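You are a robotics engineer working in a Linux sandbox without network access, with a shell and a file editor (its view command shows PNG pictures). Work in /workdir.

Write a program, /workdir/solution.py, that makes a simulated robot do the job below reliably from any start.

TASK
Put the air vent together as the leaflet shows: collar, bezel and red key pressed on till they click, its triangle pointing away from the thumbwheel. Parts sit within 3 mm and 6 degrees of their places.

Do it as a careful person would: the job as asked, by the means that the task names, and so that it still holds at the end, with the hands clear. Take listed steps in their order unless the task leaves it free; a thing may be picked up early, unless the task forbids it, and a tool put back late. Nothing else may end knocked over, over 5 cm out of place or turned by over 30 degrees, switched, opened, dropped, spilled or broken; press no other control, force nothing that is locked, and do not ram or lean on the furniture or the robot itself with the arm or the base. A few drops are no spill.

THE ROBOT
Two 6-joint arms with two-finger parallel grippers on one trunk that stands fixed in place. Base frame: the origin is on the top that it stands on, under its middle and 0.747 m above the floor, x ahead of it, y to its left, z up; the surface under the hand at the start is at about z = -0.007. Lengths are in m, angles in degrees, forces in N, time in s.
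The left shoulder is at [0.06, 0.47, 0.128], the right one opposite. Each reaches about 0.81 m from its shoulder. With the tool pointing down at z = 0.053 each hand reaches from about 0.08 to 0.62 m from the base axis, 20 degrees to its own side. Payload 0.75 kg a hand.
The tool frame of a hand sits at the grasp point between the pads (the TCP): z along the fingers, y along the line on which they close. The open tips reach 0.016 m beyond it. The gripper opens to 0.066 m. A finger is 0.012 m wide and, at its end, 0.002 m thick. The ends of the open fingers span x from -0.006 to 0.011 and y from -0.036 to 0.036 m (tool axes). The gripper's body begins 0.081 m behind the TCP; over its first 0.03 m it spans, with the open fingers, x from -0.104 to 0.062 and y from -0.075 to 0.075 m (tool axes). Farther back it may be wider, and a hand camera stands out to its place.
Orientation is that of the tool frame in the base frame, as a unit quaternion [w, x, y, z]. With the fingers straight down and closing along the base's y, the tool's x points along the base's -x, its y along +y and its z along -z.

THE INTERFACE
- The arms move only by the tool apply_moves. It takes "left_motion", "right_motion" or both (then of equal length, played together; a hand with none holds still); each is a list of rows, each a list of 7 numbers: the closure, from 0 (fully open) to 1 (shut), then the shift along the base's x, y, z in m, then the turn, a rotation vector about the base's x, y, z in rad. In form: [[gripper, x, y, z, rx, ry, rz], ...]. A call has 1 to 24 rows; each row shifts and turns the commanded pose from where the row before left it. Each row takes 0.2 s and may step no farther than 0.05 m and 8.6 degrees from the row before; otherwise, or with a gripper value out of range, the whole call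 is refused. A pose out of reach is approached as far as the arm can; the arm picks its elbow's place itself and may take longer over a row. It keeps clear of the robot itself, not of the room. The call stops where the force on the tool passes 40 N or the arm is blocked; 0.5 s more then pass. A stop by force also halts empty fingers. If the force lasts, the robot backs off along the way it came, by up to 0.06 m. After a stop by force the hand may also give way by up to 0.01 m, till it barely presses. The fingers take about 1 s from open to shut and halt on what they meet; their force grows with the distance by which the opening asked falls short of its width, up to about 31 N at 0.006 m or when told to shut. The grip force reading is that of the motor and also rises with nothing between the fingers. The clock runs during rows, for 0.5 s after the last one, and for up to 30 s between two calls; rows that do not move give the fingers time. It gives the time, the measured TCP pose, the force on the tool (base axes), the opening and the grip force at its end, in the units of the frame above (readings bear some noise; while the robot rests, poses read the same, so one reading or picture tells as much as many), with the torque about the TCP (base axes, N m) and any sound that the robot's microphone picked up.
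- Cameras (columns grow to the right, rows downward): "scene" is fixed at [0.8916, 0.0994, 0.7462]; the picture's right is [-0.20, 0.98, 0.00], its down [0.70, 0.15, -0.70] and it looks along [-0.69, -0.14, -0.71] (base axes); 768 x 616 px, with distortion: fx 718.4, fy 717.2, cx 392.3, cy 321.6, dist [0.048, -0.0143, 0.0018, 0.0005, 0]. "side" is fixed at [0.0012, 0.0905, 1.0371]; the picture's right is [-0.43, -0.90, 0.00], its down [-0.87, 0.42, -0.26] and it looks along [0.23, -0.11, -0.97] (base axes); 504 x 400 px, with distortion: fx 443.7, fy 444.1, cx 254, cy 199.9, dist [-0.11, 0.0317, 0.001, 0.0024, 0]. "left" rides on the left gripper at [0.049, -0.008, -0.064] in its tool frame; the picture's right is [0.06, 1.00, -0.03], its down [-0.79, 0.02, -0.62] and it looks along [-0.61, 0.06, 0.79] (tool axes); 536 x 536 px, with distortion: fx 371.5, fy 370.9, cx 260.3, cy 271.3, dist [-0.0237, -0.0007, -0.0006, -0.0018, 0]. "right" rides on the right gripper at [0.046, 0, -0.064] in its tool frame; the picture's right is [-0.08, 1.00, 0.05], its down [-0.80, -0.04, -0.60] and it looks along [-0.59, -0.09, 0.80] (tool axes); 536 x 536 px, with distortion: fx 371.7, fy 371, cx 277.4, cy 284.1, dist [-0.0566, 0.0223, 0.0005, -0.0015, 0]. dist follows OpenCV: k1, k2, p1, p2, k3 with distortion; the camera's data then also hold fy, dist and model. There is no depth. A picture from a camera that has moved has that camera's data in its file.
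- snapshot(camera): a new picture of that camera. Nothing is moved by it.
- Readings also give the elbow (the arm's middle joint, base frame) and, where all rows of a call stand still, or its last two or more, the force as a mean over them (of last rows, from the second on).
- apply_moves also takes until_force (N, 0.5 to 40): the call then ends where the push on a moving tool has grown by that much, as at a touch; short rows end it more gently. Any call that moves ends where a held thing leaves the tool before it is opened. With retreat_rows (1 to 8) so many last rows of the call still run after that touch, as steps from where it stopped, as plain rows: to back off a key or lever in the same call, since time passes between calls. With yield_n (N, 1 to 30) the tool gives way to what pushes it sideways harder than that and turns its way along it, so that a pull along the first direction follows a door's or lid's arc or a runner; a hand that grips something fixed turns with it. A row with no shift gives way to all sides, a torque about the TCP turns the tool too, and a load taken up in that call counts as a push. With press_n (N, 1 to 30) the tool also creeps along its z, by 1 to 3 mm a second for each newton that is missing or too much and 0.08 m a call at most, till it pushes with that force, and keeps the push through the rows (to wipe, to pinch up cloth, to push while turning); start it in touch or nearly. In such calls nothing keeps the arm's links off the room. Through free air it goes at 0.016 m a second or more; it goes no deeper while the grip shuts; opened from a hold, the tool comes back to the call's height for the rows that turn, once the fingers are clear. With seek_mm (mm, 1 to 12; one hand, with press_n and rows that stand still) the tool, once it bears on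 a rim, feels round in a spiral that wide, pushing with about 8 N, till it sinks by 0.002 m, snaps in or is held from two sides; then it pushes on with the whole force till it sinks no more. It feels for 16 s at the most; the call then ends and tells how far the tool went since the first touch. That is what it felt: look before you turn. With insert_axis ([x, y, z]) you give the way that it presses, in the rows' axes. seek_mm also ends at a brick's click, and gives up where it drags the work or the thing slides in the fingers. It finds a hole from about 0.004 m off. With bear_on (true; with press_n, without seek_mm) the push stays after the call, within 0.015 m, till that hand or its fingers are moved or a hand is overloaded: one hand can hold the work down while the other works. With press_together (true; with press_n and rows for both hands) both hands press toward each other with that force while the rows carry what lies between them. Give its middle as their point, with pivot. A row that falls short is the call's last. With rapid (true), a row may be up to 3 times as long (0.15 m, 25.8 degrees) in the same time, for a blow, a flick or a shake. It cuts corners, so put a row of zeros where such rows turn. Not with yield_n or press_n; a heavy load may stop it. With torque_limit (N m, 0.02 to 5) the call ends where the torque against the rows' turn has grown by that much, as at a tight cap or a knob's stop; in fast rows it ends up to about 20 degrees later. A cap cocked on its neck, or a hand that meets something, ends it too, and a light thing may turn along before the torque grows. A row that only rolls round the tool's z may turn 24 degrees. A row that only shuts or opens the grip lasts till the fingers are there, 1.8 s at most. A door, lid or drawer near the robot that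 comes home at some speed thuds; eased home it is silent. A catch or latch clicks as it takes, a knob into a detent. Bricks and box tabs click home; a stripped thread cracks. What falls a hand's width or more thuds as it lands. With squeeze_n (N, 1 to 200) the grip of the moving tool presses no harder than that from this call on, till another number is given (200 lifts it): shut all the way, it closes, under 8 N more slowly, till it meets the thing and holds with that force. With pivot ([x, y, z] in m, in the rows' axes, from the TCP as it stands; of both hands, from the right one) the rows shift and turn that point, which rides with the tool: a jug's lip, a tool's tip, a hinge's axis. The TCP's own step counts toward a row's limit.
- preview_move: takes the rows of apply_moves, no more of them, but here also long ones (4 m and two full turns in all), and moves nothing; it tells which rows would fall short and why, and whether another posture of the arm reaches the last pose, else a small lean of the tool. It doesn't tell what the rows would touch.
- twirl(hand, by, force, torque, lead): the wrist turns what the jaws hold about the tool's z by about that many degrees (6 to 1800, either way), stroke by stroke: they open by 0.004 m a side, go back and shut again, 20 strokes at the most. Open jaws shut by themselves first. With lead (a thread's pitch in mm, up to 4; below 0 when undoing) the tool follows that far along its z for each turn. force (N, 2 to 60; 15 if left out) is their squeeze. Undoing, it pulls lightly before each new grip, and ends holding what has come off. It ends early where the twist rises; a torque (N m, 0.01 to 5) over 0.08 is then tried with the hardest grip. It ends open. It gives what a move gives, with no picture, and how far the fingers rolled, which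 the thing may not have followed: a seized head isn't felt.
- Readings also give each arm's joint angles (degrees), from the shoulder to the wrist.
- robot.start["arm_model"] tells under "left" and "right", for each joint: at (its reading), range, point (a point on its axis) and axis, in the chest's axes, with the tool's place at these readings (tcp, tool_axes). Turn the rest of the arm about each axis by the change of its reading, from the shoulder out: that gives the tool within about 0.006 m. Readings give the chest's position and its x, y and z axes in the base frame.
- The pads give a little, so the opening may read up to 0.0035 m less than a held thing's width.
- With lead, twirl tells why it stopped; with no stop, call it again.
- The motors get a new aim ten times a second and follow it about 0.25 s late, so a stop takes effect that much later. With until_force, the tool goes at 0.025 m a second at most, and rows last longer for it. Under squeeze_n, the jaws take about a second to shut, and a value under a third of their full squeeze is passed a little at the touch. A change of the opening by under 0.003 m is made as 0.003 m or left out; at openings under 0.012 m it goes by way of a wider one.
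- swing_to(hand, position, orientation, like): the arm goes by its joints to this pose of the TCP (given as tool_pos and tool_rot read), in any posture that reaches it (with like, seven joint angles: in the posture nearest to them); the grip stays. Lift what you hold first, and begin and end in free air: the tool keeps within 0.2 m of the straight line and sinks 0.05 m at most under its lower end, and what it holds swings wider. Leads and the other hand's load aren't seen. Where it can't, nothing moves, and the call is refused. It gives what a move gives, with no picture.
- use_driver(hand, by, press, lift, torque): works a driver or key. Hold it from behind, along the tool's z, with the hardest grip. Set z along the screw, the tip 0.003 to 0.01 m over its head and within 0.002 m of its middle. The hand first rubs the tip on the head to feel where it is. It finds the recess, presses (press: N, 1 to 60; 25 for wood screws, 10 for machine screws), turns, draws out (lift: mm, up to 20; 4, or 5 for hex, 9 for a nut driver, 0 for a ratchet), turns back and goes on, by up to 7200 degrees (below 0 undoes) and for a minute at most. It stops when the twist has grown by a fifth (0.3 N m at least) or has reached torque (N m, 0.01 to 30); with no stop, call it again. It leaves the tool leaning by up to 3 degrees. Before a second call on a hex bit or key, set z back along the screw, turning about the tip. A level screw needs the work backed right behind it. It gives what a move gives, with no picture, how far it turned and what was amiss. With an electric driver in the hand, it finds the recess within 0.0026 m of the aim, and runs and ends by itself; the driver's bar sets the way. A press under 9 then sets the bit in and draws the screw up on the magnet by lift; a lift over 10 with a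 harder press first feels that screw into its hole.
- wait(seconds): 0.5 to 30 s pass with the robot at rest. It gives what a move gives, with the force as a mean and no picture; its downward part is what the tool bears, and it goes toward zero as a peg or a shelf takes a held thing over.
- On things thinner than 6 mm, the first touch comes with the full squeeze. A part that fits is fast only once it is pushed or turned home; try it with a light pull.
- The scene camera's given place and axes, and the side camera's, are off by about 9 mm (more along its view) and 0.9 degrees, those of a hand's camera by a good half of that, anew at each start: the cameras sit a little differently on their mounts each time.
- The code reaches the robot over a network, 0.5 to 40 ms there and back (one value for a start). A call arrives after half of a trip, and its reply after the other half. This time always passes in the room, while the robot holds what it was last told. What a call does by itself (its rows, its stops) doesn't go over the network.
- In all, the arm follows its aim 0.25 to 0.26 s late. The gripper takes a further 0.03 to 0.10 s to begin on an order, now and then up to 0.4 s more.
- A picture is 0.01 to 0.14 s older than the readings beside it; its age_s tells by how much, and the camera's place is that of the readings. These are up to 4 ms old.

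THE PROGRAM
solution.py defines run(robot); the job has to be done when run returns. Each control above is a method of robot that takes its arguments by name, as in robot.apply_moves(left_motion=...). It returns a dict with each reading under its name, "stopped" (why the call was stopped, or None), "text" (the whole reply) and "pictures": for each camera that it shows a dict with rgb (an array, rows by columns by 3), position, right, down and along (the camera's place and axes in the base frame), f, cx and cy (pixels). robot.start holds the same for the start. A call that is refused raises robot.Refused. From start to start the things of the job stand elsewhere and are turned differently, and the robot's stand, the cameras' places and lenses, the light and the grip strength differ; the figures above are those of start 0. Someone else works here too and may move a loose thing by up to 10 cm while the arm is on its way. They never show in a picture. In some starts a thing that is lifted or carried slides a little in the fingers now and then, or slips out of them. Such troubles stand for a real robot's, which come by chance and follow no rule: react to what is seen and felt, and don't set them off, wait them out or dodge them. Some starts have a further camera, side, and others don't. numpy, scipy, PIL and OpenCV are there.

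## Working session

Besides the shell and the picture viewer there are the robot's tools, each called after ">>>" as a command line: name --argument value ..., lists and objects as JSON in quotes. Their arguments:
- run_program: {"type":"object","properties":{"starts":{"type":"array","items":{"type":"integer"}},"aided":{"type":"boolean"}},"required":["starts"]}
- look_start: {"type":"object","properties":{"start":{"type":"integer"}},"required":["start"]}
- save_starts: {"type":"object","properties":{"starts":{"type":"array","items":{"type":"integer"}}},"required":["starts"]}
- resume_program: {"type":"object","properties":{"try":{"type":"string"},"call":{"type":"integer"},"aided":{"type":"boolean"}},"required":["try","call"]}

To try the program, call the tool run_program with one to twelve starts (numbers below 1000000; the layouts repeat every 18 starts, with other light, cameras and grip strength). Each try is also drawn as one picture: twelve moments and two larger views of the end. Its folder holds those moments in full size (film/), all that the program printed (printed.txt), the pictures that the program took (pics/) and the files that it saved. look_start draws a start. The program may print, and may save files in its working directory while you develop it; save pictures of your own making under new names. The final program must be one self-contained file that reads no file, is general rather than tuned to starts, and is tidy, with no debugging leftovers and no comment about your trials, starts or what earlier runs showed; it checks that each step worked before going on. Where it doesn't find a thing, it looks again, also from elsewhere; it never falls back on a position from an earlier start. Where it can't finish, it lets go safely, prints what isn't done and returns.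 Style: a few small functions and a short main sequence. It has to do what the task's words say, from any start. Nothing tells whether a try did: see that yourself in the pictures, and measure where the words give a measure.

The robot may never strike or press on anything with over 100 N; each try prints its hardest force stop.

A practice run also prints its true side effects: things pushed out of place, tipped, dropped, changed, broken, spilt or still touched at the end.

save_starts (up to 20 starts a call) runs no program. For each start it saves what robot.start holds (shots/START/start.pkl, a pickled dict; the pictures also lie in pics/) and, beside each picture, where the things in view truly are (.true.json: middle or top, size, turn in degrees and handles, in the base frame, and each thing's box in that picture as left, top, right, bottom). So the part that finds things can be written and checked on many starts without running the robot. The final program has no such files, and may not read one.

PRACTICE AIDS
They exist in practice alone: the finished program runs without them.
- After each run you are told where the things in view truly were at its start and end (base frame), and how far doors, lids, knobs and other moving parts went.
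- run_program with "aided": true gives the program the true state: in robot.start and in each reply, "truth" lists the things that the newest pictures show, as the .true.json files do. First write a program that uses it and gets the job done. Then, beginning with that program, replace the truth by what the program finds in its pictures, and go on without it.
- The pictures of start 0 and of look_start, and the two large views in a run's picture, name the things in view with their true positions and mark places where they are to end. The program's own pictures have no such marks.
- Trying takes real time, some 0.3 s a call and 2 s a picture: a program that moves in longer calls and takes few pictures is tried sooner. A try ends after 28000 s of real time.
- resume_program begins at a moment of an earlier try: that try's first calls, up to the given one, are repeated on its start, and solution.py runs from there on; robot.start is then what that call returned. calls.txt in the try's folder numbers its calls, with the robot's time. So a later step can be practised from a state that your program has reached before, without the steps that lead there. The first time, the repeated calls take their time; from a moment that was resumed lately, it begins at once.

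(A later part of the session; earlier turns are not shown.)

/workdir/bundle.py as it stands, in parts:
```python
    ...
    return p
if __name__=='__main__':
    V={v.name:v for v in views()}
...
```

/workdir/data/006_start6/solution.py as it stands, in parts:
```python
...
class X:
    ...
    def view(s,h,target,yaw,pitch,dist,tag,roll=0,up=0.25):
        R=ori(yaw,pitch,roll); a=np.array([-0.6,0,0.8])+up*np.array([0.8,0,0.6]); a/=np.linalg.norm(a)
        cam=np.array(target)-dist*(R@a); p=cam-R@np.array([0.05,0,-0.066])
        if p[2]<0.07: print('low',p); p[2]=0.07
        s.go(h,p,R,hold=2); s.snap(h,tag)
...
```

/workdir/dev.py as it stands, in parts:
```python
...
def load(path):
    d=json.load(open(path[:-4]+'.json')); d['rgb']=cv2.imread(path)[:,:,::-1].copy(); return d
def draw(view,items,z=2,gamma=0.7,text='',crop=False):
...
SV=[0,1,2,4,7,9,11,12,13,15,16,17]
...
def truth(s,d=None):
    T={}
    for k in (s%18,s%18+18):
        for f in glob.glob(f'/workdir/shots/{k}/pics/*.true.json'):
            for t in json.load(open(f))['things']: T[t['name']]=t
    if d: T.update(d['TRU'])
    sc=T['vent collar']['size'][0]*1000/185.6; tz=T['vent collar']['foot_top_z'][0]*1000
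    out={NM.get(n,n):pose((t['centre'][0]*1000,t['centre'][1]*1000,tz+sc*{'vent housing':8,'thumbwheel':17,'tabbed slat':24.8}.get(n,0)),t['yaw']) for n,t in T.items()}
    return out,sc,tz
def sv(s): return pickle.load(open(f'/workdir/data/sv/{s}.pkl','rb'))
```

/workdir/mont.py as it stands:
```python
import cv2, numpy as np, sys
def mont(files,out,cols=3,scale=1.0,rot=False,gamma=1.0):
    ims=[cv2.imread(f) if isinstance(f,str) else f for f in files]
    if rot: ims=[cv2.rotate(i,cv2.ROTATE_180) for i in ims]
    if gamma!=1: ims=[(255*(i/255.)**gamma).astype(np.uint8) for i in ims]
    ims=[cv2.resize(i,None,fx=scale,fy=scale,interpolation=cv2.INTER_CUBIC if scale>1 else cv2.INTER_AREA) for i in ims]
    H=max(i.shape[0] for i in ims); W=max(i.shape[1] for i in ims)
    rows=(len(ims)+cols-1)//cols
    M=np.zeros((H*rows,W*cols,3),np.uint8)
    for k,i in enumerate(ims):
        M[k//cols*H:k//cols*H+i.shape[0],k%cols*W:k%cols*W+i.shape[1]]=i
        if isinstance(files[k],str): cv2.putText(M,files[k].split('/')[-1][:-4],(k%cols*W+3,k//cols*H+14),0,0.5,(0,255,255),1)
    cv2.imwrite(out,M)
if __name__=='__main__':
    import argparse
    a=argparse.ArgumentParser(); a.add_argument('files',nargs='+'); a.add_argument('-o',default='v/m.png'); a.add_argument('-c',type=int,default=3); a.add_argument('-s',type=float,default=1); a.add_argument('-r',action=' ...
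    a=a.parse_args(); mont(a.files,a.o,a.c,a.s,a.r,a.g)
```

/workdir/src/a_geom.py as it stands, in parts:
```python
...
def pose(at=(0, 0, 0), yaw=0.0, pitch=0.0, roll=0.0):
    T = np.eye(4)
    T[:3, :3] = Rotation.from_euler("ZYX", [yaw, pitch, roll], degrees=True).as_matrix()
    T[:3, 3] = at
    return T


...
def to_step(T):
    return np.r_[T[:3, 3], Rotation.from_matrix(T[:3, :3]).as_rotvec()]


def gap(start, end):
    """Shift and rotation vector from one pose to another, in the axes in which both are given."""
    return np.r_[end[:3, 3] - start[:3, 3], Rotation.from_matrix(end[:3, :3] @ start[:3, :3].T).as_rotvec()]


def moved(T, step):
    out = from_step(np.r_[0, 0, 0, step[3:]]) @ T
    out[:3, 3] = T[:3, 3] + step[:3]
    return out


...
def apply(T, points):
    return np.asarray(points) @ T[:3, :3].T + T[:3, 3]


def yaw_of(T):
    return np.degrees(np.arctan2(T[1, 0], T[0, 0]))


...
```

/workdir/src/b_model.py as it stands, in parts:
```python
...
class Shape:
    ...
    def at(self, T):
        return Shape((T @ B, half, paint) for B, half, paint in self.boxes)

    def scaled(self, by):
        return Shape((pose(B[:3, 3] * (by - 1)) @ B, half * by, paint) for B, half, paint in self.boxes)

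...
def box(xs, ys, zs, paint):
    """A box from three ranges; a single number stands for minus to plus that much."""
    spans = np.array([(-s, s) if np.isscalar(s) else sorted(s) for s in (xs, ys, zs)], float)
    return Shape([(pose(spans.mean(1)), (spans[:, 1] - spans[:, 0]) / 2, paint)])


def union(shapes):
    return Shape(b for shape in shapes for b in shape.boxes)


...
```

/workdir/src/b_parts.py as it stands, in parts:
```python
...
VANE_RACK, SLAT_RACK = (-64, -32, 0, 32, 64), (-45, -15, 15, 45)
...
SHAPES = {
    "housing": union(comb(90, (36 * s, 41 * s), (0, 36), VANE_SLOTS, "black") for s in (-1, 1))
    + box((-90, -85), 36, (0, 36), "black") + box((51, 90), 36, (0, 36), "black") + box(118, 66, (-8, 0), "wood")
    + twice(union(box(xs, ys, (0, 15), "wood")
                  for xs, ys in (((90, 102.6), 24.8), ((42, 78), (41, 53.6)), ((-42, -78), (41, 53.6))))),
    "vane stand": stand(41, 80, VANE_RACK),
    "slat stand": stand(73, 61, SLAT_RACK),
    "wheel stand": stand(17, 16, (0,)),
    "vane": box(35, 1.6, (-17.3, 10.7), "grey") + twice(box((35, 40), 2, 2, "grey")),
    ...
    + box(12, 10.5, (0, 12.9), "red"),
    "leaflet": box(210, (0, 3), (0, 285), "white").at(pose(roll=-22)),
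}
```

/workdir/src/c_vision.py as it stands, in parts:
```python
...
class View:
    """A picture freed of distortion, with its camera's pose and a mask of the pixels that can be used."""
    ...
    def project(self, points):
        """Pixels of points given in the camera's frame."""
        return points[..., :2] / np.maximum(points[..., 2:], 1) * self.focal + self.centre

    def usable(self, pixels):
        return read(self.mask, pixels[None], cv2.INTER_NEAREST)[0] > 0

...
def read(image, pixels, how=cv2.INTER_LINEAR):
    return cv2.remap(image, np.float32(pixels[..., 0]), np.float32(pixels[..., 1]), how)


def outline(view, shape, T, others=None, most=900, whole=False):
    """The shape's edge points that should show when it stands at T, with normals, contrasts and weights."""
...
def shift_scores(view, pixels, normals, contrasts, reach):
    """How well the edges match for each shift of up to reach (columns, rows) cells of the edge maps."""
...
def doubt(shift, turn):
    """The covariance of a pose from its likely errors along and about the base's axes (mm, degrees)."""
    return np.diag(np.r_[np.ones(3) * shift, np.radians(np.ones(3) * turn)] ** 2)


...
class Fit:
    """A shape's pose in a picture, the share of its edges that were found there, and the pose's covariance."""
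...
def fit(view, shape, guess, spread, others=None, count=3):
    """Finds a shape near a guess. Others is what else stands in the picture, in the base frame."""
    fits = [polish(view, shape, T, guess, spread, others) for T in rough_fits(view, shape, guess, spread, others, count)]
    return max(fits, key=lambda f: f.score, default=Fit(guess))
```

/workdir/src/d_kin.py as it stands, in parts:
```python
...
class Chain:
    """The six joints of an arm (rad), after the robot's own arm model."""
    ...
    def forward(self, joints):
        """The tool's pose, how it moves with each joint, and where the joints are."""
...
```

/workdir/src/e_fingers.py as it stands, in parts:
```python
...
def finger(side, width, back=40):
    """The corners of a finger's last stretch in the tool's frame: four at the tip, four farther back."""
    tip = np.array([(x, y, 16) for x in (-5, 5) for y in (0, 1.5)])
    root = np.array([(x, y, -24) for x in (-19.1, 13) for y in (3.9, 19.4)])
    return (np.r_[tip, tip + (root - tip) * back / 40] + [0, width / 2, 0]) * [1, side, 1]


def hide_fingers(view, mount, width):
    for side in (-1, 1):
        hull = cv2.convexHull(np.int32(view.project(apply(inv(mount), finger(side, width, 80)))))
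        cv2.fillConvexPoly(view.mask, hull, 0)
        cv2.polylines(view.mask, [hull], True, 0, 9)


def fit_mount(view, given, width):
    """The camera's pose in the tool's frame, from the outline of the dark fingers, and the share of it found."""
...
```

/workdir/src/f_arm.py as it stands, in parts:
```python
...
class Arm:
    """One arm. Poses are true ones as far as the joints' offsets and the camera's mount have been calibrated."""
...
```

```bash
cd /workdir && cat >> src/c_vision.py <<'EOF'


def sweep(view, shape, height, yaws, cell=130):
    """Tries a shape all over a picture, standing at this height. Gives the likeliest poses with rough scores."""
    found, reach = [], np.full(2, cell // 2 // view.step + 1)
    for pixel in itertools.product(*(np.arange(cell / 2, n - 20, cell) for n in view.mask.shape[::-1])):
        spot = view.on_level(pixel, height)
        if not (-100 < spot[0] < 750 and abs(spot[1]) < 650):
            continue
        for yaw in yaws:
            points, normals, contrasts, _ = outline(view, shape, pose(spot, yaw), most=120, whole=True)
            pixels = view.project(apply(inv(view.pose) @ pose(spot, yaw), points))
            _, score, _, peak = cv2.minMaxLoc(shift_scores(view, pixels, normals, contrasts, reach))
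            found.append((score, view, pose(view.on_level(pixel + (peak - reach) * view.step, height), yaw)))
    return sorted(found, key=lambda f: -f[0])[:4]
EOF
python3 - <<'EOF'
s=open('src/c_vision.py').read()
s=s.replace('''    def usable(''','''    def on_level(self, pixel, height):
        ray = self.pose[:3, :3] @ np.r_[(pixel - self.centre) / self.focal, 1]
        return self.pose[:3, 3] + ray * (height - self.pose[2, 3]) / min(ray[2], -1e-3)

    def usable(''')
open('src/c_vision.py','w').write(s)
EOF
cat > t_h.py <<'EOF'
from dev import *
for s in SV:
    d=sv(s); TR,sc,tz=truth(s,d); out=[]; t=time.time()
    for p in d['P']:
        if p['tag']=='cal': continue
        v=View(p['pic'])
        if p['tag']=='survey':
            if not 60<np.degrees(p['joints'][0])<85: continue
            hide_fingers(v,p['mount'],p['width'])
        c=sweep(v,SHAPES['housing'],0,range(0,360,8))
        if not c: continue
        F=[fit(v,SHAPES['housing'],T,doubt(15,3),count=1) for _,_,T in c[:2]]; f=max(F,key=lambda f:f.score)
        g=gap(TR['housing'],f.pose); out.append(f"{p['side'][:2]} {c[0][0]:.2f} {f.score:.2f} e{norm(g[:3]):.0f},{np.degrees(norm(g[3:])):.0f}")
    print(s,round(sc,3),' | '.join(out),round(time.time()-t))
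EOF
python3 t_h.py
```

```text
0 1.008 le 0.61 0.90 e28,5 | ri 0.60 0.86 e21,2 | sc 0.44 0.86 e16,1 | si 0.91 0.83 e10,1 5
1 1.018 le 0.64 0.79 e4,2 | ri 0.65 0.91 e6,6 | sc 0.50 0.56 e13,1 | si 0.64 0.81 e27,0 5
2 1.018 le 0.68 0.95 e12,3 | le 0.31 0.30 e267,33 | ri 0.54 0.96 e9,2 | ri 0.26 0.39 e255,163 | sc 0.69 0.87 e12,1 | si 0.67 0.78 e21,0 8
4 0.938 le 0.49 0.91 e39,3 | ri 0.61 0.93 e43,6 | sc 0.46 0.83 e97,1 | si 0.80 0.77 e48,3 4
7 0.986 le 0.72 0.91 e15,2 | le 0.52 0.92 e16,2 | ri 0.57 0.89 e14,3 | ri 0.25 0.34 e63,85 | sc 0.85 0.88 e20,1 | si 0.88 0.85 e22,1 7
9 1.002 le 0.65 0.93 e25,3 | ri 0.69 0.93 e12,2 | sc 0.88 0.79 e21,1 | si 0.73 0.79 e5,2 5
11 1.078 le 0.54 0.91 e33,4 | ri 0.73 0.96 e32,2 | sc 0.48 0.92 e78,1 | si 0.71 0.80 e40,3 4
12 0.927 le 0.80 0.94 e50,5 | ri 0.50 0.78 e48,180 | sc 0.75 0.73 e80,3 | si 0.71 0.73 e68,4 5
13 1.061 le 0.79 0.90 e20,4 | ri 0.76 0.94 e14,1 | sc 0.55 0.84 e72,1 | si 0.55 0.82 e53,1 5
15 1.04 le 0.58 0.86 e24,3 | ri 0.76 0.96 e26,3 | sc 0.71 0.84 e26,1 | si 0.42 0.41 e11,3 5
16 0.991 le 0.68 0.95 e26,5 | ri 0.59 0.93 e6,2 | sc 0.67 0.66 e14,1 | si 0.52 0.84 e7,2 6
17 0.981 le 0.73 0.95 e35,4 | ri 0.54 0.93 e22,3 | sc 0.84 0.76 e45,1 | si 0.69 0.75 e27,3 5
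```

```bash
cd /workdir && cat > t_cal.py <<'EOF'
from dev import *
from scipy.optimize import least_squares
def stretched(T,by): return pose(T[:3,3]*(by-1))@T
def cal(s,W=np.array([2,2,2,300,300,300]),verbose=True):
    d=sv(s); TR,sc,tz=truth(s,d); H=('left','right'); C=[Chain(d['start'],h) for h in H]
    G=[[p['mount'] for p in d['P'] if p['side']==h][0] for h in H]
    x0=np.r_[np.zeros(24),TR['housing'][:2,3]+[12,-12],0,yaw_of(TR['housing'])+2,1]; x=x0.copy()
    sig=np.r_[np.tile([.02,.02,.03,.05,.05,.05,5,5,5,.01,.01,.01],2),20,20,10,3,0.05]; S=[]
    def res(x):
        r=[gap(C[k].forward(q+x[12*k:][:6])[0]@moved(G[k],x[12*k+6:][:6])@stretched(Z,x[28]),pose(x[24:27],x[27]))*W for k,q,Z in S]
        return np.r_[np.ravel(r),(x-x0)/sig]
    scores=[]
    for p in d['P']:
        if p['tag']!='cal': continue
        k=H.index(p['side']); v=View(p['pic']); m=moved(G[k],x[12*k+6:][:6]); hide_fingers(v,m,p['width']); v.pose=C[k].forward(p['joints']+x[12*k:][:6])[0]@m
        n=sum(1 for a in S if a[0]==k)
        f=fit(v,SHAPES['housing'].scaled(x[28]),pose(x[24:27],x[27]),doubt(15,3) if n<4 else doubt(6,1.5)); scores.append(f.score)
        if f.score>0.6:
            S.append((k,p['joints'],stretched(inv(v.pose)@f.pose,1/x[28]))); r=least_squares(res,x,x_scale=sig,loss='soft_l1',ftol=1e-4); x=r.x
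    print(s,np.array(scores),'rms',(r.fun[:-29].reshape(-1,6)/W*[1,1,1,57,57,57]).std(0),'H',x[24:27]-TR['housing'][:3,3],round(x[27]-yaw_of(TR['housing']),1),'scale',round(x[28]/sc,4))
    for k,h in enumerate(H):
        m=moved(G[k],x[12*k+6:][:6]); ps=[p for p in d['P'] if p['side']==h]
        m2,s2=max((fit_mount(View(p['pic']),m,p['width']) for p in ps),key=lambda a:a[1])
        print('   ',h,np.degrees(x[12*k:][:6]),x[12*k+6:][:3],np.degrees(x[12*k+9:][:3]),'fingers',round(s2,2),apply(m@inv(m2),[0,0,16])-[0,0,16],np.degrees(to_step(m@inv(m2))[3:]))
    return x,S
if __name__=='__main__':
    pickle.dump({s:cal(s) for s in SV},open('data/cal.pkl','wb'))
EOF
time python3 t_cal.py
```

```text
0 [0.94 0.93 0.95 0.86 0.89 0.9  0.92 0.94 0.93 0.83 0.85 0.93 0.92 0.89 0.87 0.95] rms [0.2  0.15 0.18 0.13 0.1  0.04] H [ 3.73  2.57 -0.48] 0.0 scale 0.9952
    left [ 0.36  0.21 -0.2  -1.71 -0.63 -4.56] [-1.13 -0.63 -0.83] [ 0.16 -0.46  0.11] fingers 0.95 [ 2.95 -0.06  0.83] [0.05 0.11 0.17]
    right [ 0.98  0.1  -0.32 -1.03 -2.63  0.54] [ 8.94 -0.12 -2.03] [0.61 0.1  0.02] fingers 0.89 [2.91 0.17 0.72] [-0.06  0.14 -0.41]
1 [0.88 0.86 0.83 0.94 0.93 0.89] rms [0.17 0.42 0.62 0.09 0.11 0.05] H [ 2.18  0.41 -2.46] 0.3 scale 1.0043
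    left [ 0.06  0.65 -0.7  -2.17  1.4  -1.8 ] [  1.36  -5.61 -12.3 ] [ 0.51 -0.27  0.1 ] fingers 0.99 [ 4.01  0.45 -0.1 ] [-0.09  0.02  0.29]
    right [ 1.35  0.62  0.24 -3.42 -1.92 -4.44] [ 7.9  -2.2  -8.23] [-0.11  0.24 -0.07] fingers 0.91 [ 3.83  0.17 -0.51] [ 0.01  0.16 -0.32]
2 [0.94 0.86 0.92 0.87 0.9  0.94 0.93 0.93 0.95 0.95 0.95 0.88 0.89 0.86 0.94 0.92] rms [0.19 0.28 0.16 0.07 0.11 0.06] H [ 1.15  2.75 -0.49] 0.1 scale 1.0006
    left [ 0.3   0.21  0.13 -2.07  0.26 -2.79] [-0.53  5.03 -2.72] [ 0.17 -0.05  0.03] fingers 0.98 [ 3.23  0.15 -0.24] [ 0.11  0.13 -0.06]
    right [-0.19 -0.1   0.02  1.32 -0.91  1.52] [-0.54  0.73  1.93] [-0.13  0.31  0.05] fingers 0.85 [3.32 0.05 0.15] [-0.17  0.14 -0.07]
4 [0.91 0.94 0.93 0.86 0.91 0.89 0.93 0.91 0.93 0.95 0.88 0.92 0.84 0.95] rms [0.25 0.51 0.56 0.16 0.19 0.08] H [ 2.62 -1.89 -0.85] -0.6 scale 1.0004
    left [ 0.92  1.01 -0.77 -1.63 -1.25 -0.56] [ 7.77 -0.32 -5.88] [-0.28  0.03  0.03] fingers 1.0 [ 3.33 -0.43 -0.51] [0.11 0.19 0.06]
    right [ 1.43  0.48 -0.33 -4.42 -0.55  4.42] [-4.51  4.62  2.04] [-0.23  0.08  0.06] fingers 0.97 [ 3.75  0.45 -0.65] [-0.21  0.18  0.34]
7 [0.88 0.94 0.89 0.91 0.87 0.87 0.87 0.94 0.92 0.85 0.93 0.88 0.92 0.87 0.87 0.95] rms [0.16 0.2  0.29 0.09 0.13 0.07] H [-2.53  0.69  0.28] 0.7 scale 0.9922
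    left [-0.23 -0.24 -0.05  0.02  1.51 -0.61] [-0.29 -2.03  2.69] [ 0.02 -0.02  0.05] fingers 1.0 [2.73 0.25 0.63] [-0.07  0.14  0.53]
    right [ 0.27 -0.21  0.07  0.37 -0.19  2.17] [-2.15  3.51 -1.11] [-0.04 -0.21  0.03] fingers 1.0 [ 2.9  -0.07  0.45] [-0.3   0.13  0.54]
9 [0.94 0.94 0.86 0.87 0.87 0.93 0.94 0.94 0.94 0.89 0.88 0.92 0.91] rms [0.15 0.34 0.42 0.08 0.13 0.04] H [-1.26  0.24 -1.24] 0.5 scale 0.9987
    left [ 0.73  0.12  0.27 -1.62 -0.44  2.33] [2.24 3.62 2.44] [ 0.18  0.53 -0.11] fingers 0.92 [ 3.32 -0.04  0.17] [ 0.21  0.13 -0.07]
    right [-0.11  0.52  0.05 -0.56  1.04 -0.83] [  2.86   1.79 -12.88] [ 0.43  0.07 -0.05] fingers 1.0 [2.85 0.26 0.46] [-0.01  0.14 -0.11]
11 [0.85 0.92 0.85 0.91 0.87 0.88 0.85 0.92 0.95 0.84 0.92 0.86 0.93 0.88 0.92 0.94] rms [0.12 0.19 0.18 0.12 0.09 0.05] H [ 0.59 -2.03 -0.1 ] -0.1 scale 0.9928
    left [-1.27 -0.07 -0.2   3.81  0.08  1.63] [-3.57 -4.84 -1.11] [ 0.27  0.49 -0.01] fingers 1.0 [3.12 0.08 0.16] [ 0.16  0.13 -0.16]
    right [-0.04  0.23 -0.49 -1.1   1.28  1.27] [1.59 4.05 3.94] [-0.1  -0.21  0.01] fingers 0.97 [ 3.03 -0.03  0.53] [-0.18  0.12  0.13]
12 [0.9  0.94 0.92 0.92 0.87 0.92 0.88 0.94 0.96 0.86 0.92 0.89 0.94 0.88 0.95 0.88] rms [0.24 0.21 0.19 0.11 0.11 0.05] H [ 2.3  -2.05 -0.86] 0.3 scale 0.9951
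    left [-1.07 -0.18 -0.    2.94 -0.25 -3.46] [-9.88 -1.58  6.9 ] [-0.28  0.52  0.11] fingers 0.82 [3.08 0.16 0.93] [0.05 0.19 0.3 ]
    right [-1.12 -0.21  0.42  1.32  0.28 -1.62] [ 4.68 -0.16 -4.27] [-0.06  0.48 -0.05] fingers 1.0 [2.94 0.04 0.93] [ 0.2   0.11 -0.54]
13 [0.88 0.94 0.9  0.92 0.87 0.86 0.93 0.93 0.93 0.93 0.87 0.91 0.94 0.89] rms [0.19 0.26 0.45 0.11 0.12 0.07] H [ 2.07 -1.72 -1.14] 0.4 scale 0.9918
    left [-1.04 -0.37  0.12  2.87 -0.37  2.6 ] [2.22 1.08 1.39] [ 0.33 -0.   -0.09] fingers 0.99 [2.71 0.14 1.78] [0.01 0.11 0.34]
    right [-1.15 -0.01  0.58  1.2   0.6  -1.17] [ 8.26 -1.69 -7.83] [ 0.09 -0.22 -0.03] fingers 1.0 [2.35 0.19 1.43] [-0.16  0.13  0.18]
15 [0.93 0.89 0.86 0.93 0.87 0.84 0.92 0.96 0.93 0.86 0.87 0.88 0.92 0.89] rms [0.22 0.23 0.37 0.12 0.14 0.07] H [ 3.81 -0.66  0.04] -0.2 scale 0.9909
    left [-1.9  -0.19  0.44  3.77  0.69 -0.99] [-1.74 -0.66 -1.76] [-0.41  0.35  0.05] fingers 0.96 [2.21 0.01 2.18] [-0.13  0.14  0.2 ]
    right [-1.71 -0.2   0.25  2.86  0.42 -0.95] [-4.27 -1.06  3.81] [-0.48 -0.68 -0.03] fingers 0.77 [2.77 0.02 1.45] [-0.06  0.17 -0.26]
16 [0.9  0.93 0.88 0.91 0.86 0.92 0.86 0.92 0.93 0.83 0.92 0.85 0.92 0.88 0.91 0.95] rms [0.18 0.27 0.29 0.13 0.15 0.06] H [-2.08  0.08  1.2 ] 0.0 scale 0.9945
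    left [-0.51  0.18 -0.32  1.06  1.65 -4.42] [-3.65  5.14  2.74] [-0.19  0.09  0.06] fingers 0.85 [3.13 0.25 0.65] [ 0.22  0.15 -0.17]
    right [-0.29 -0.3  -0.11  1.11  0.71  1.98] [-6.19  4.88 -1.32] [0.22 0.13 0.02] fingers 0.92 [ 3.14 -0.05  0.53] [-0.15  0.14  0.04]
17 [0.93 0.83 0.93 0.92 0.89 0.93 0.85 0.84 0.95 0.93 0.94 0.89 0.89 0.91 0.91 0.93] rms [0.11 0.13 0.17 0.07 0.14 0.06] H [-2.07  3.06 -0.32] -0.2 scale 0.9964
    left [ 0.95 -0.    0.21 -3.02  0.17  3.16] [-0.7  -5.37  3.88] [ 0.03 -0.13 -0.04] fingers 0.81 [ 3.22 -0.35  0.26] [0.07 0.16 0.11]
    right [-0.17 -0.14  0.02  1.78 -0.31 -1.02] [-0.54  0.22 -3.51] [-0.33  0.06 -0.04] fingers 0.93 [ 3.11 -0.    0.74] [-0.11  0.17 -0.08]
real	1m49.225s
user	1m44.549s
sys	0m1.453s
```

```bash
cd /workdir && sed -i 's/for x in (-5, 5) for y/for x in (-1.7, 8.3) for y/; s/for x in (-19.1, 13) for y/for x in (-15.8, 16.3) for y/' src/e_fingers.py && cat >> dev.py <<'EOF'
def calviews(s):
    d=sv(s); x,S=pickle.load(open('/workdir/data/cal.pkl','rb'))[s]; V=[]
    for p in d['P']:
        v=View(p['pic']); v.tag=p['tag']
        if p['tag']!='fixed':
            k=('left','right').index(p['side']); m=moved(p['mount'],x[12*k+6:][:6]); hide_fingers(v,m,p['width']); v.pose=Chain(d['start'],p['side']).forward(p['joints']+x[12*k:][:6])[0]@m
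        V.append(v)
    return (V,*truth(s,d))
EOF
cat > t_leaf.py <<'EOF'
from dev import *
ims=[]
for s in (1,9,11,12):
    V,TR,sc,tz=calviews(s); print([t['size'] for t in [sv(s)['TRU']['leaflet']]],sc)
    for v in V:
        if v.tag=='fixed' and v.mask.shape[1]>600 or v is V[2] or v is V[6]:
            R=[]
            for lean in (22,26,30,34):
                sh=box(210,(0,3),(0,263/np.cos(np.radians(lean))),'white').at(pose(roll=-lean))
                f=fit(v,sh,TR['leaflet']@pose((0,-95,0)),doubt((8,8,2),(.3,.3,1)),count=1); R.append((round(f.score,2),lean,(inv(TR['leaflet'])@f.pose)[:3,3],sh,f.pose))
            print(s,[r[:3] for r in R]); r=max(R,key=lambda r:r[0]); ims.append(draw(v,[r[3:]],1))
mont(ims[:6],'v/m.png',3,0.7)
EOF
python3 t_leaf.py | sed 's/np.float64//g; s/array//g'
```

```text
[[0.42, 0.193, 0.265]] 1.0183189655172413
1 [((0.9), 22, ([ -4.16, -93.55,   0.9 ])), ((0.94), 26, ([ -3.36, -93.54,   0.89])), ((0.95), 30, ([ -2.58, -93.39,   0.53])), ((0.91), 34, ([ -1.69, -93.34,   0.39]))]
1 [((0.87), 22, ([  1.05, -95.  ,  -0.03])), ((0.95), 26, ([  0.3 , -95.03,  -0.02])), ((0.97), 30, ([ -0.66, -95.12,  -0.01])), ((0.93), 34, ([ -1.75, -95.24,   0.02]))]
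1 [((0.38), 22, ([   1.16, -110.74,   -3.27])), ((0.33), 26, ([   7.87, -110.87,    1.57])), ((0.79), 30, ([  -6.06, -110.76,   -2.09])), ((0.36), 34, ([ -10.86, -111.24,    1.73]))]
[[0.42, 0.193, 0.265]] 1.0021551724137931
9 [((0.78), 22, ([  0.  , -95.56,  -0.02])), ((0.88), 26, ([  1.18, -95.54,  -0.01])), ((0.93), 30, ([  2.65, -95.52,  -0.01])), ((0.87), 34, ([  4.26, -95.62,   0.04]))]
9 [((0.91), 22, ([  3.73, -99.09,  -0.23])), ((0.96), 26, ([  3.11, -99.1 ,  -0.22])), ((0.98), 30, ([  2.33, -99.07,  -0.21])), ((0.97), 34, ([  1.4 , -99.11,  -0.2 ]))]
9 [((0.45), 22, ([ -4.51, -65.97,   5.06])), ((0.49), 26, ([ -5.69, -67.12,   5.53])), ((0.61), 30, ([  1.54, -71.54,  12.41])), ((0.59), 34, ([ -5.67, -85.44,   4.89]))]
[[0.42, 0.193, 0.265]] 1.0775862068965518
11 [((0.94), 22, ([  2.17, -95.99,   0.7 ])), ((0.96), 26, ([  2.99, -96.05,   0.78])), ((0.97), 30, ([  3.83, -96.04,   0.81])), ((0.96), 34, ([  4.64, -96.02,   0.78]))]
11 [((0.91), 22, ([  4.87, -93.52,   1.22])), ((0.95), 26, ([  3.83, -93.61,   1.32])), ((0.96), 30, ([  2.88, -93.59,   1.37])), ((0.95), 34, ([  1.89, -93.59,   1.37]))]
11 [((0.44), 22, ([ 25.24, -86.79,   2.55])), ((0.4), 26, ([  14.26, -117.76,    5.22])), ((0.71), 30, ([  12.54, -114.72,   -7.01])), ((0.43), 34, ([   8.89, -119.99,   -1.04]))]
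[[0.42, 0.193, 0.265]] 0.9267241379310345
12 [((0.77), 22, ([  1.04, -95.42,   0.03])), ((0.84), 26, ([  2.86, -95.46,   0.1 ])), ((0.91), 30, ([  5.16, -95.49,   0.13])), ((0.81), 34, ([  7.89, -95.63,   0.28]))]
12 [((0.95), 22, ([  1.34, -93.95,  -0.02])), ((0.98), 26, ([ -0.09, -94.01,   0.06])), ((1.0), 30, ([ -1.77, -94.02,   0.16])), ((0.99), 34, ([ -3.46, -94.09,   0.26]))]
12 [((0.49), 22, ([ -3.64, -92.03,  -1.7 ])), ((0.55), 26, ([ -15.78, -127.17,    5.45])), ((0.88), 30, ([  11.25, -111.54,  -16.  ])), ((0.52), 34, ([   1.99, -124.04,   -2.12]))]
```

```bash
cd /workdir && sed -i 's/(0, 285), "white").at(pose(roll=-22))/(0, 303), "white").at(pose(roll=-30))/' src/b_parts.py && cat > t_find.py <<'EOF'
from dev import *
def kit(sc):
    K={n:SHAPES[n].scaled(sc) for n in('collar','bezel','thumbwheel','key','wheel stand')}; K['leaflet']=SHAPES['leaflet']
    K['vane stand']=(SHAPES['vane stand']+union(SHAPES['vane'].at(pose((0,y,24.8))) for y in VANE_RACK)).scaled(sc)
    K['slat stand']=(SHAPES['slat stand']+union(SHAPES['slat'].at(pose((0,y,24.8))) for y in SLAT_RACK)).scaled(sc)
    return K
if __name__=='__main__':
  for s in map(int,sys.argv[1:]):
    V,TR,sc,tz=calviews(s); K=kit(sc); V=[v for v in V if v.tag=='survey']; out=[]; t=time.time()
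    if 'leaflet' in TR: TR['leaflet']=TR['leaflet']@pose((0,-95,0))
    for n,sh in K.items():
        if n not in TR: continue
        C=sorted(sum((sweep(v,sh,tz+17*sc*(n=='thumbwheel'),range(0,360 if n in('collar','bezel','key','leaflet') else 180,15 if n in('key','thumbwheel','wheel stand') else 8))[:2] for v in V),[]),key=lambda c:-c[0])[:6]
        F=[fit(v,sh,T,doubt((6,6,2),(.5,.5,4)),count=1) for _,v,T in C]
        ok=[norm(gap(f.pose,TR[n])[:3])<20 for f in F]
        b=max([f for f,o in zip(F,ok) if o],key=lambda f:f.score,default=Fit(np.eye(4))); w=max([f.score for f,o in zip(F,ok) if not o],default=0)
        g=gap(b.pose,TR[n]); out.append(f"{n[:4]} {b.score:.2f}/{w:.2f} #{ok.index(True) if any(ok) else -1} {norm(g[:3]):.0f},{np.degrees(g[5]):.0f}")
    print(s,' | '.join(out),round(time.time()-t),flush=True)
EOF
python3 t_find.py 0 1 2 4 7 9 & python3 t_find.py 11 12 13 15 16 17; wait
```

```text
0 coll 0.84/0.40 #0 5,-0 | beze 0.78/0.54 #0 9,-0 | thum 0.85/0.50 #0 6,179 | key 0.91/0.00 #0 6,3 | whee 0.87/0.38 #0 8,179 | leaf 0.95/0.41 #0 7,-1 | vane 0.80/0.68 #1 5,-0 | slat 0.90/0.00 #0 7,-180 31
11 coll 0.86/0.53 #2 3,0 | beze 0.76/0.69 #1 4,0 | thum 0.90/0.00 #0 2,177 | key 0.95/0.00 #0 2,0 | whee 0.94/0.49 #0 3,-179 | leaf 0.97/0.38 #0 4,0 | vane 0.91/0.71 #0 3,-0 | slat 0.93/0.49 #0 5,-180 31
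12 coll 0.89/0.59 #0 3,0 | beze 0.82/0.54 #0 4,1 | thum 0.88/0.00 #0 2,-3 | key 0.93/0.00 #0 4,-1 | whee 0.96/0.36 #0 5,-179 | leaf 1.00/0.65 #0 5,1 | vane 0.93/0.42 #0 3,1 | slat 0.95/0.00 #0 1,-180 31
1 coll 0.87/0.63 #0 2,-1 | beze 0.73/0.57 #1 4,-0 | thum 0.48/0.59 #0 11,-62 | key 0.89/0.00 #0 1,5 | whee 0.91/0.61 #0 2,-179 | leaf 0.00/0.94 #-1 392,-76 | vane 0.88/0.57 #0 1,179 | slat 0.95/0.00 #0 5,180 32
13 coll 0.80/0.41 #0 3,-0 | beze 0.72/0.48 #1 7,0 | thum 0.82/0.45 #0 5,-179 | key 0.94/0.00 #0 8,1 | whee 0.00/0.72 #-1 379,96 | leaf 0.35/0.47 #3 12,-178 | vane 0.86/0.70 #0 3,-180 | slat 0.93/0.00 #0 3,-180 33
2 coll 0.84/0.44 #0 4,-0 | beze 0.80/0.58 #2 4,-0 | thum 0.91/0.56 #0 2,-3 | key 0.92/0.00 #0 5,-3 | whee 0.97/0.65 #0 3,179 | leaf 0.00/0.91 #-1 496,-94 | vane 0.85/0.44 #0 3,180 | slat 0.91/0.00 #0 3,180 40
15 coll 0.83/0.58 #1 4,-0 | beze 0.85/0.61 #0 8,0 | thum 0.84/0.00 #0 3,-2 | key 0.94/0.00 #0 2,-1 | whee 0.95/0.66 #0 3,-180 | leaf 1.00/0.91 #0 4,0 | vane 0.91/0.48 #0 5,0 | slat 0.92/0.00 #0 2,-180 32
4 coll 0.89/0.51 #0 7,1 | beze 0.89/0.69 #0 5,0 | thum 0.89/0.65 #0 5,176 | key 0.92/0.77 #0 3,-0 | whee 0.75/0.62 #0 7,179 | leaf 0.97/0.53 #1 16,-0 | vane 0.90/0.67 #0 3,-180 | slat 0.92/0.00 #0 6,0 30
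16 coll 0.87/0.49 #0 1,0 | beze 0.84/0.60 #0 3,0 | thum 0.88/0.00 #0 5,172 | key 0.93/0.69 #0 5,4 | whee 0.92/0.73 #0 5,-179 | leaf 0.00/0.60 #-1 545,-84 | vane 0.88/0.00 #0 3,0 | slat 0.93/0.56 #0 3,180 29
7 coll 0.89/0.55 #0 3,-0 | beze 0.81/0.76 #4 4,-1 | thum 0.84/0.00 #0 4,-172 | key 0.89/0.77 #1 4,2 | whee 0.93/0.62 #0 5,179 | leaf 0.94/0.64 #0 5,-1 | vane 0.89/0.51 #0 4,-1 | slat 0.91/0.65 #0 5,-180 34
17 coll 0.89/0.49 #0 4,-1 | beze 0.76/0.70 #0 4,0 | thum 0.00/0.56 #-1 359,-151 | key 0.92/0.78 #0 2,-2 | whee 0.00/0.62 #-1 416,84 | leaf 0.45/0.58 #0 9,-179 | vane 0.88/0.55 #0 5,179 | slat 0.91/0.80 #0 3,180 28
9 coll 0.81/0.63 #0 2,-0 | beze 0.85/0.67 #0 6,0 | thum 0.88/0.00 #0 2,-6 | key 0.93/0.00 #0 1,1 | whee 0.00/0.70 #-1 401,-113 | leaf 0.98/0.79 #0 5,-1 | vane 0.90/0.74 #1 2,0 | slat 0.92/0.00 #0 2,179 29
```

```bash
cd /workdir && cat >> dev.py <<'EOF'
def wire(v,shape,z=1,im=None,col=(0,255,0)):
    if im is None: im=cv2.resize((255*(v.rgb[:,:,::-1]/255)**.6).astype(np.uint8),None,fx=z,fy=z,interpolation=cv2.INTER_CUBIC)
    for B,h,_ in shape.boxes:
        c=np.array(list(itertools.product((-1,1),repeat=3))); P=apply(inv(v.pose)@B,c*h); p=(v.project(P)+.5)*z-.5
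        for i in range(8):
            for j in range(i):
                if np.abs(c[i]-c[j]).sum()==2 and min(P[i,2],P[j,2])>20: cv2.line(im,tuple(np.int32(p[i]*16)),tuple(np.int32(p[j]*16)),col,1,cv2.LINE_AA,4)
    return im
EOF
cat > t.py <<'EOF'
from dev import *
V,TR,sc,tz=calviews(7)
R=box(50,50,(0,45),'black')+box(28,36,(45,100),'black')+box(20,20,(100,700),'black')+union(box((-140,160),(370*s,570*s),(0,10),'black')+box((-110,120),(410*s,530*s),(0,80),'black') for s in(-1,1))
ims=[cv2.rotate(wire(V[i],R),cv2.ROTATE_180) for i in (16,3)]
v=V[11]; f=fit(v,SHAPES['housing'].scaled(sc),TR['housing'],doubt(18,.9)); v.pose=TR['housing']@inv(f.pose)@v.pose; ims.append(wire(v,R,1.06))
G=box((-35,45),75,(-111,-81),'black')+box((-104,62),25,(-135,-81),'black')+box(35,35,(-220,-111),'black')
for s in (0,16,2):
    d=pickle.load(open(f'shots/{s}/start.pkl','rb')); TR,sc,tz=truth(s); v=View(d['pictures']['scene']); x,_=pickle.load(open('data/cal.pkl','rb'))[s]
    f=fit(v,SHAPES['housing'].scaled(sc),TR['housing'],doubt(18,.9)); v.pose=TR['housing']@inv(f.pose)@v.pose
    class Rb: start=d
    a=Arm(Rb,'left'); a.offsets=x[:6]; im=wire(v,G.at(a.tool),2); c=np.int32(v.project(apply(inv(v.pose)@a.tool,[0,0,-100]))*2); im=cv2.copyMakeBorder(im,268,268,268,268,0); ims.append(im[c[1]:c[1]+536,c[0]:c[0]+536])
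mont(ims,'v/m.png',3)
EOF
python3 t.py
```

```text
(no output)
```

View /workdir/v/m.png

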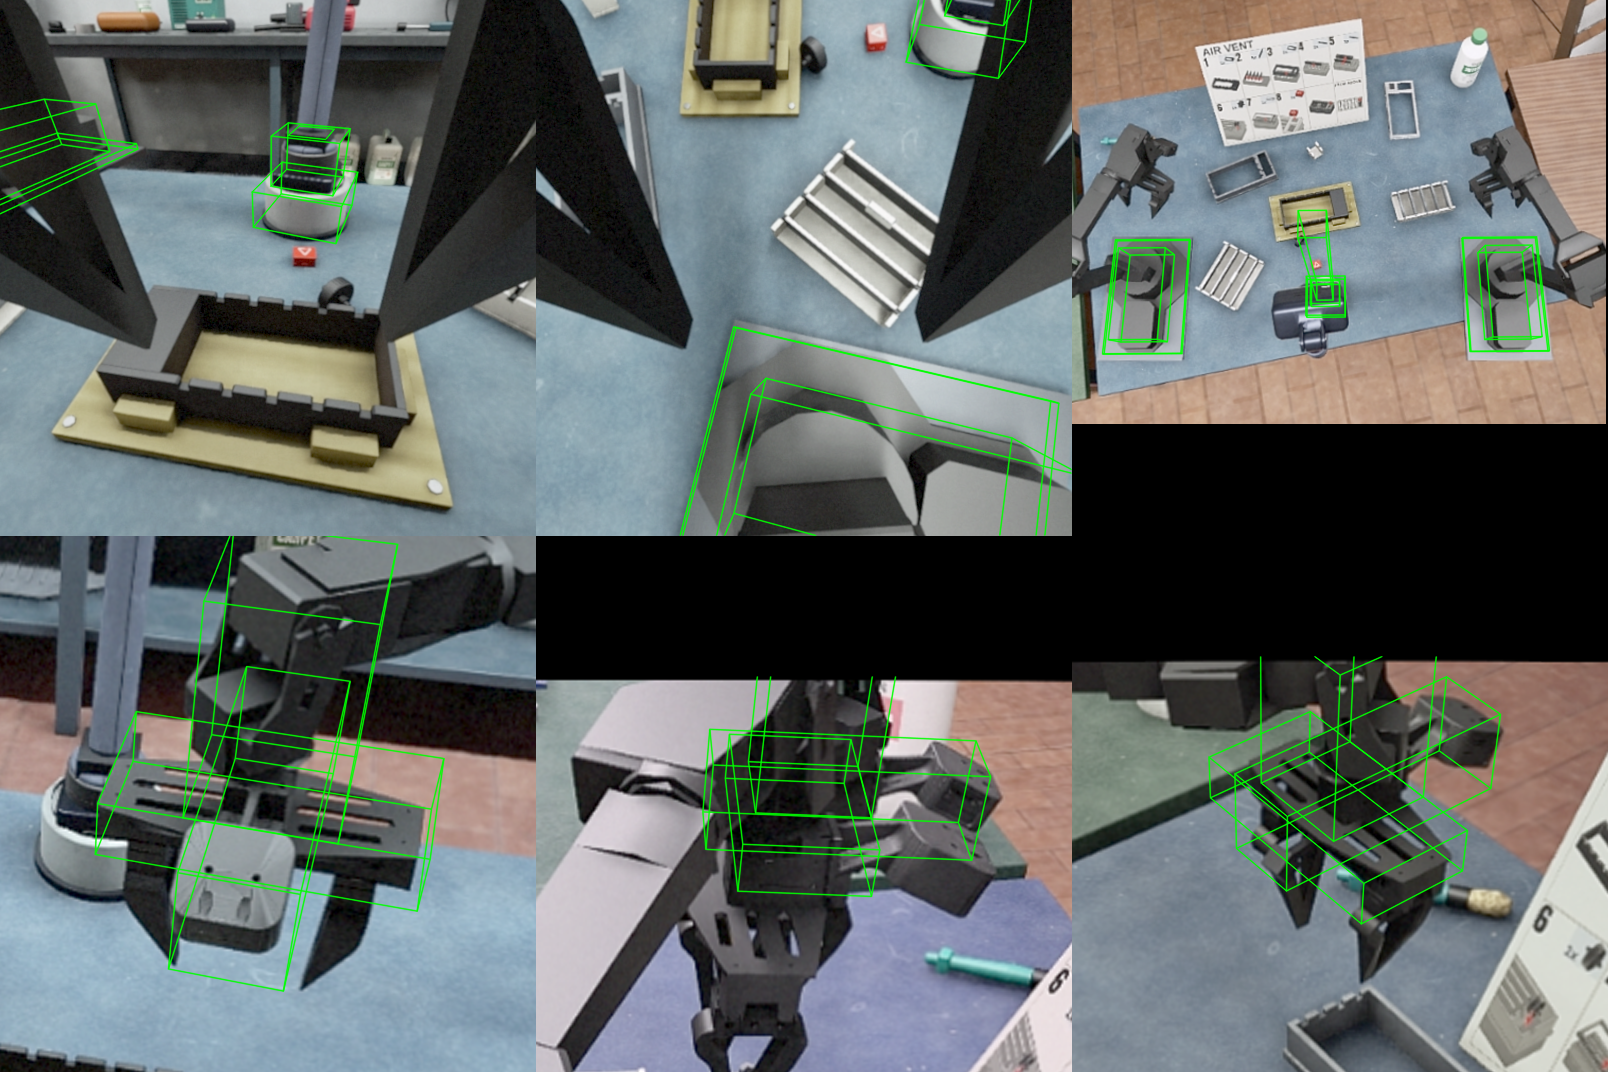

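```bash
cd /workdir && cat > t.py <<'EOF'
from dev import *
A=[];E=[]
for s in SV:
    d=sv(s); L=d['LOG']; n=len(L)//4; row=[]
    for b in range(4):
        B=L[b*n:(b+1)*n]; sl=np.degrees([l['aim']-l['after'] for l in B]); w=np.array([l['way'] for l in B]); mv=np.degrees([l['after']-l['before'] for l in B])
        hi=[np.mean(sl[(w[:,j]>0)&(mv[:,j]>0.1),j]) for j in range(6)]; lo=[np.mean(sl[(w[:,j]<0)&(mv[:,j]<-0.1),j]) for j in range(6)]
        row.append([hi,lo]); E+=[l['miss']*[1,1,1,57,57,57] for l in B[4:]]
    A.append(row)
A=np.array(A)
for b in range(4): print(b,'hi',np.nanmean(A[:,b,0],0),np.nanstd(A[:,b,0],0),'\n  lo',np.nanmean(A[:,b,1],0),np.nanstd(A[:,b,1],0))
print(np.std(E,0),np.mean(E,0))
# stiffness: joint torque from the force reading against slack
X=[];Y=[]
for s in SV:
    d=sv(s); L=d['LOG']; n=len(L)//4
    for b in range(4):
        B=L[b*n:(b+1)*n]; c=Chain(d['start'],B[0]['side'])
        x=np.array([l['aim']-l['after'] for l in B]); y=np.array([c.forward(l['after'])[1].T@np.r_[np.array(l['force'])/1000,l['torque']] for l in B]); X+=list(x-x.mean(0)); Y+=list(y-y.mean(0))
X=np.array(X);Y=np.array(Y); k=-(X*Y).sum(0)/(X*X).sum(0); print('kp',k,'aim noise deg',np.degrees((Y/k+X).std(0)))
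EOF
python3 t.py 2>/dev/null
```

```text
0 hi [-0.24  0.77 -0.45  0.96  0.22 -0.55] [0.19 0.39 0.62 0.2  0.5  0.21] 
  lo [-0.48 -0.88 -1.22  0.65 -0.05 -0.86] [0.16 0.63 0.58 0.2  0.53 0.21]
1 hi [-0.11  1.32 -0.08  0.74 -0.15 -0.46] [0.24 0.42 0.31 0.29 0.39 0.41] 
  lo [-0.44  0.24 -1.    0.44 -0.54 -0.88] [0.23 0.21 0.26 0.26 0.31 0.27]
2 hi [-0.15  0.87 -0.2   0.97  0.17 -0.79] [0.15 0.4  0.33 0.24 0.19 0.22] 
  lo [-0.48 -0.8  -1.06  0.67 -0.24 -0.85] [0.16 0.39 0.29 0.19 0.25 0.23]
3 hi [-0.15  1.44  0.    0.67 -0.15 -0.41] [0.28 0.51 0.22 0.22 0.19 0.46] 
  lo [-0.44  0.06 -0.96  0.47 -0.66 -0.74] [0.26 0.58 0.19 0.23 0.28 0.38]
[0.81 0.76 0.93 0.22 0.23 0.22] [ 0.07 -0.04  0.05 -0.    0.04 -0.  ]
kp [ 33.58  81.16 244.33  14.53  -7.72   0.03] aim noise deg [ 0.37  0.65  0.29  0.47  7.89 80.39]
```

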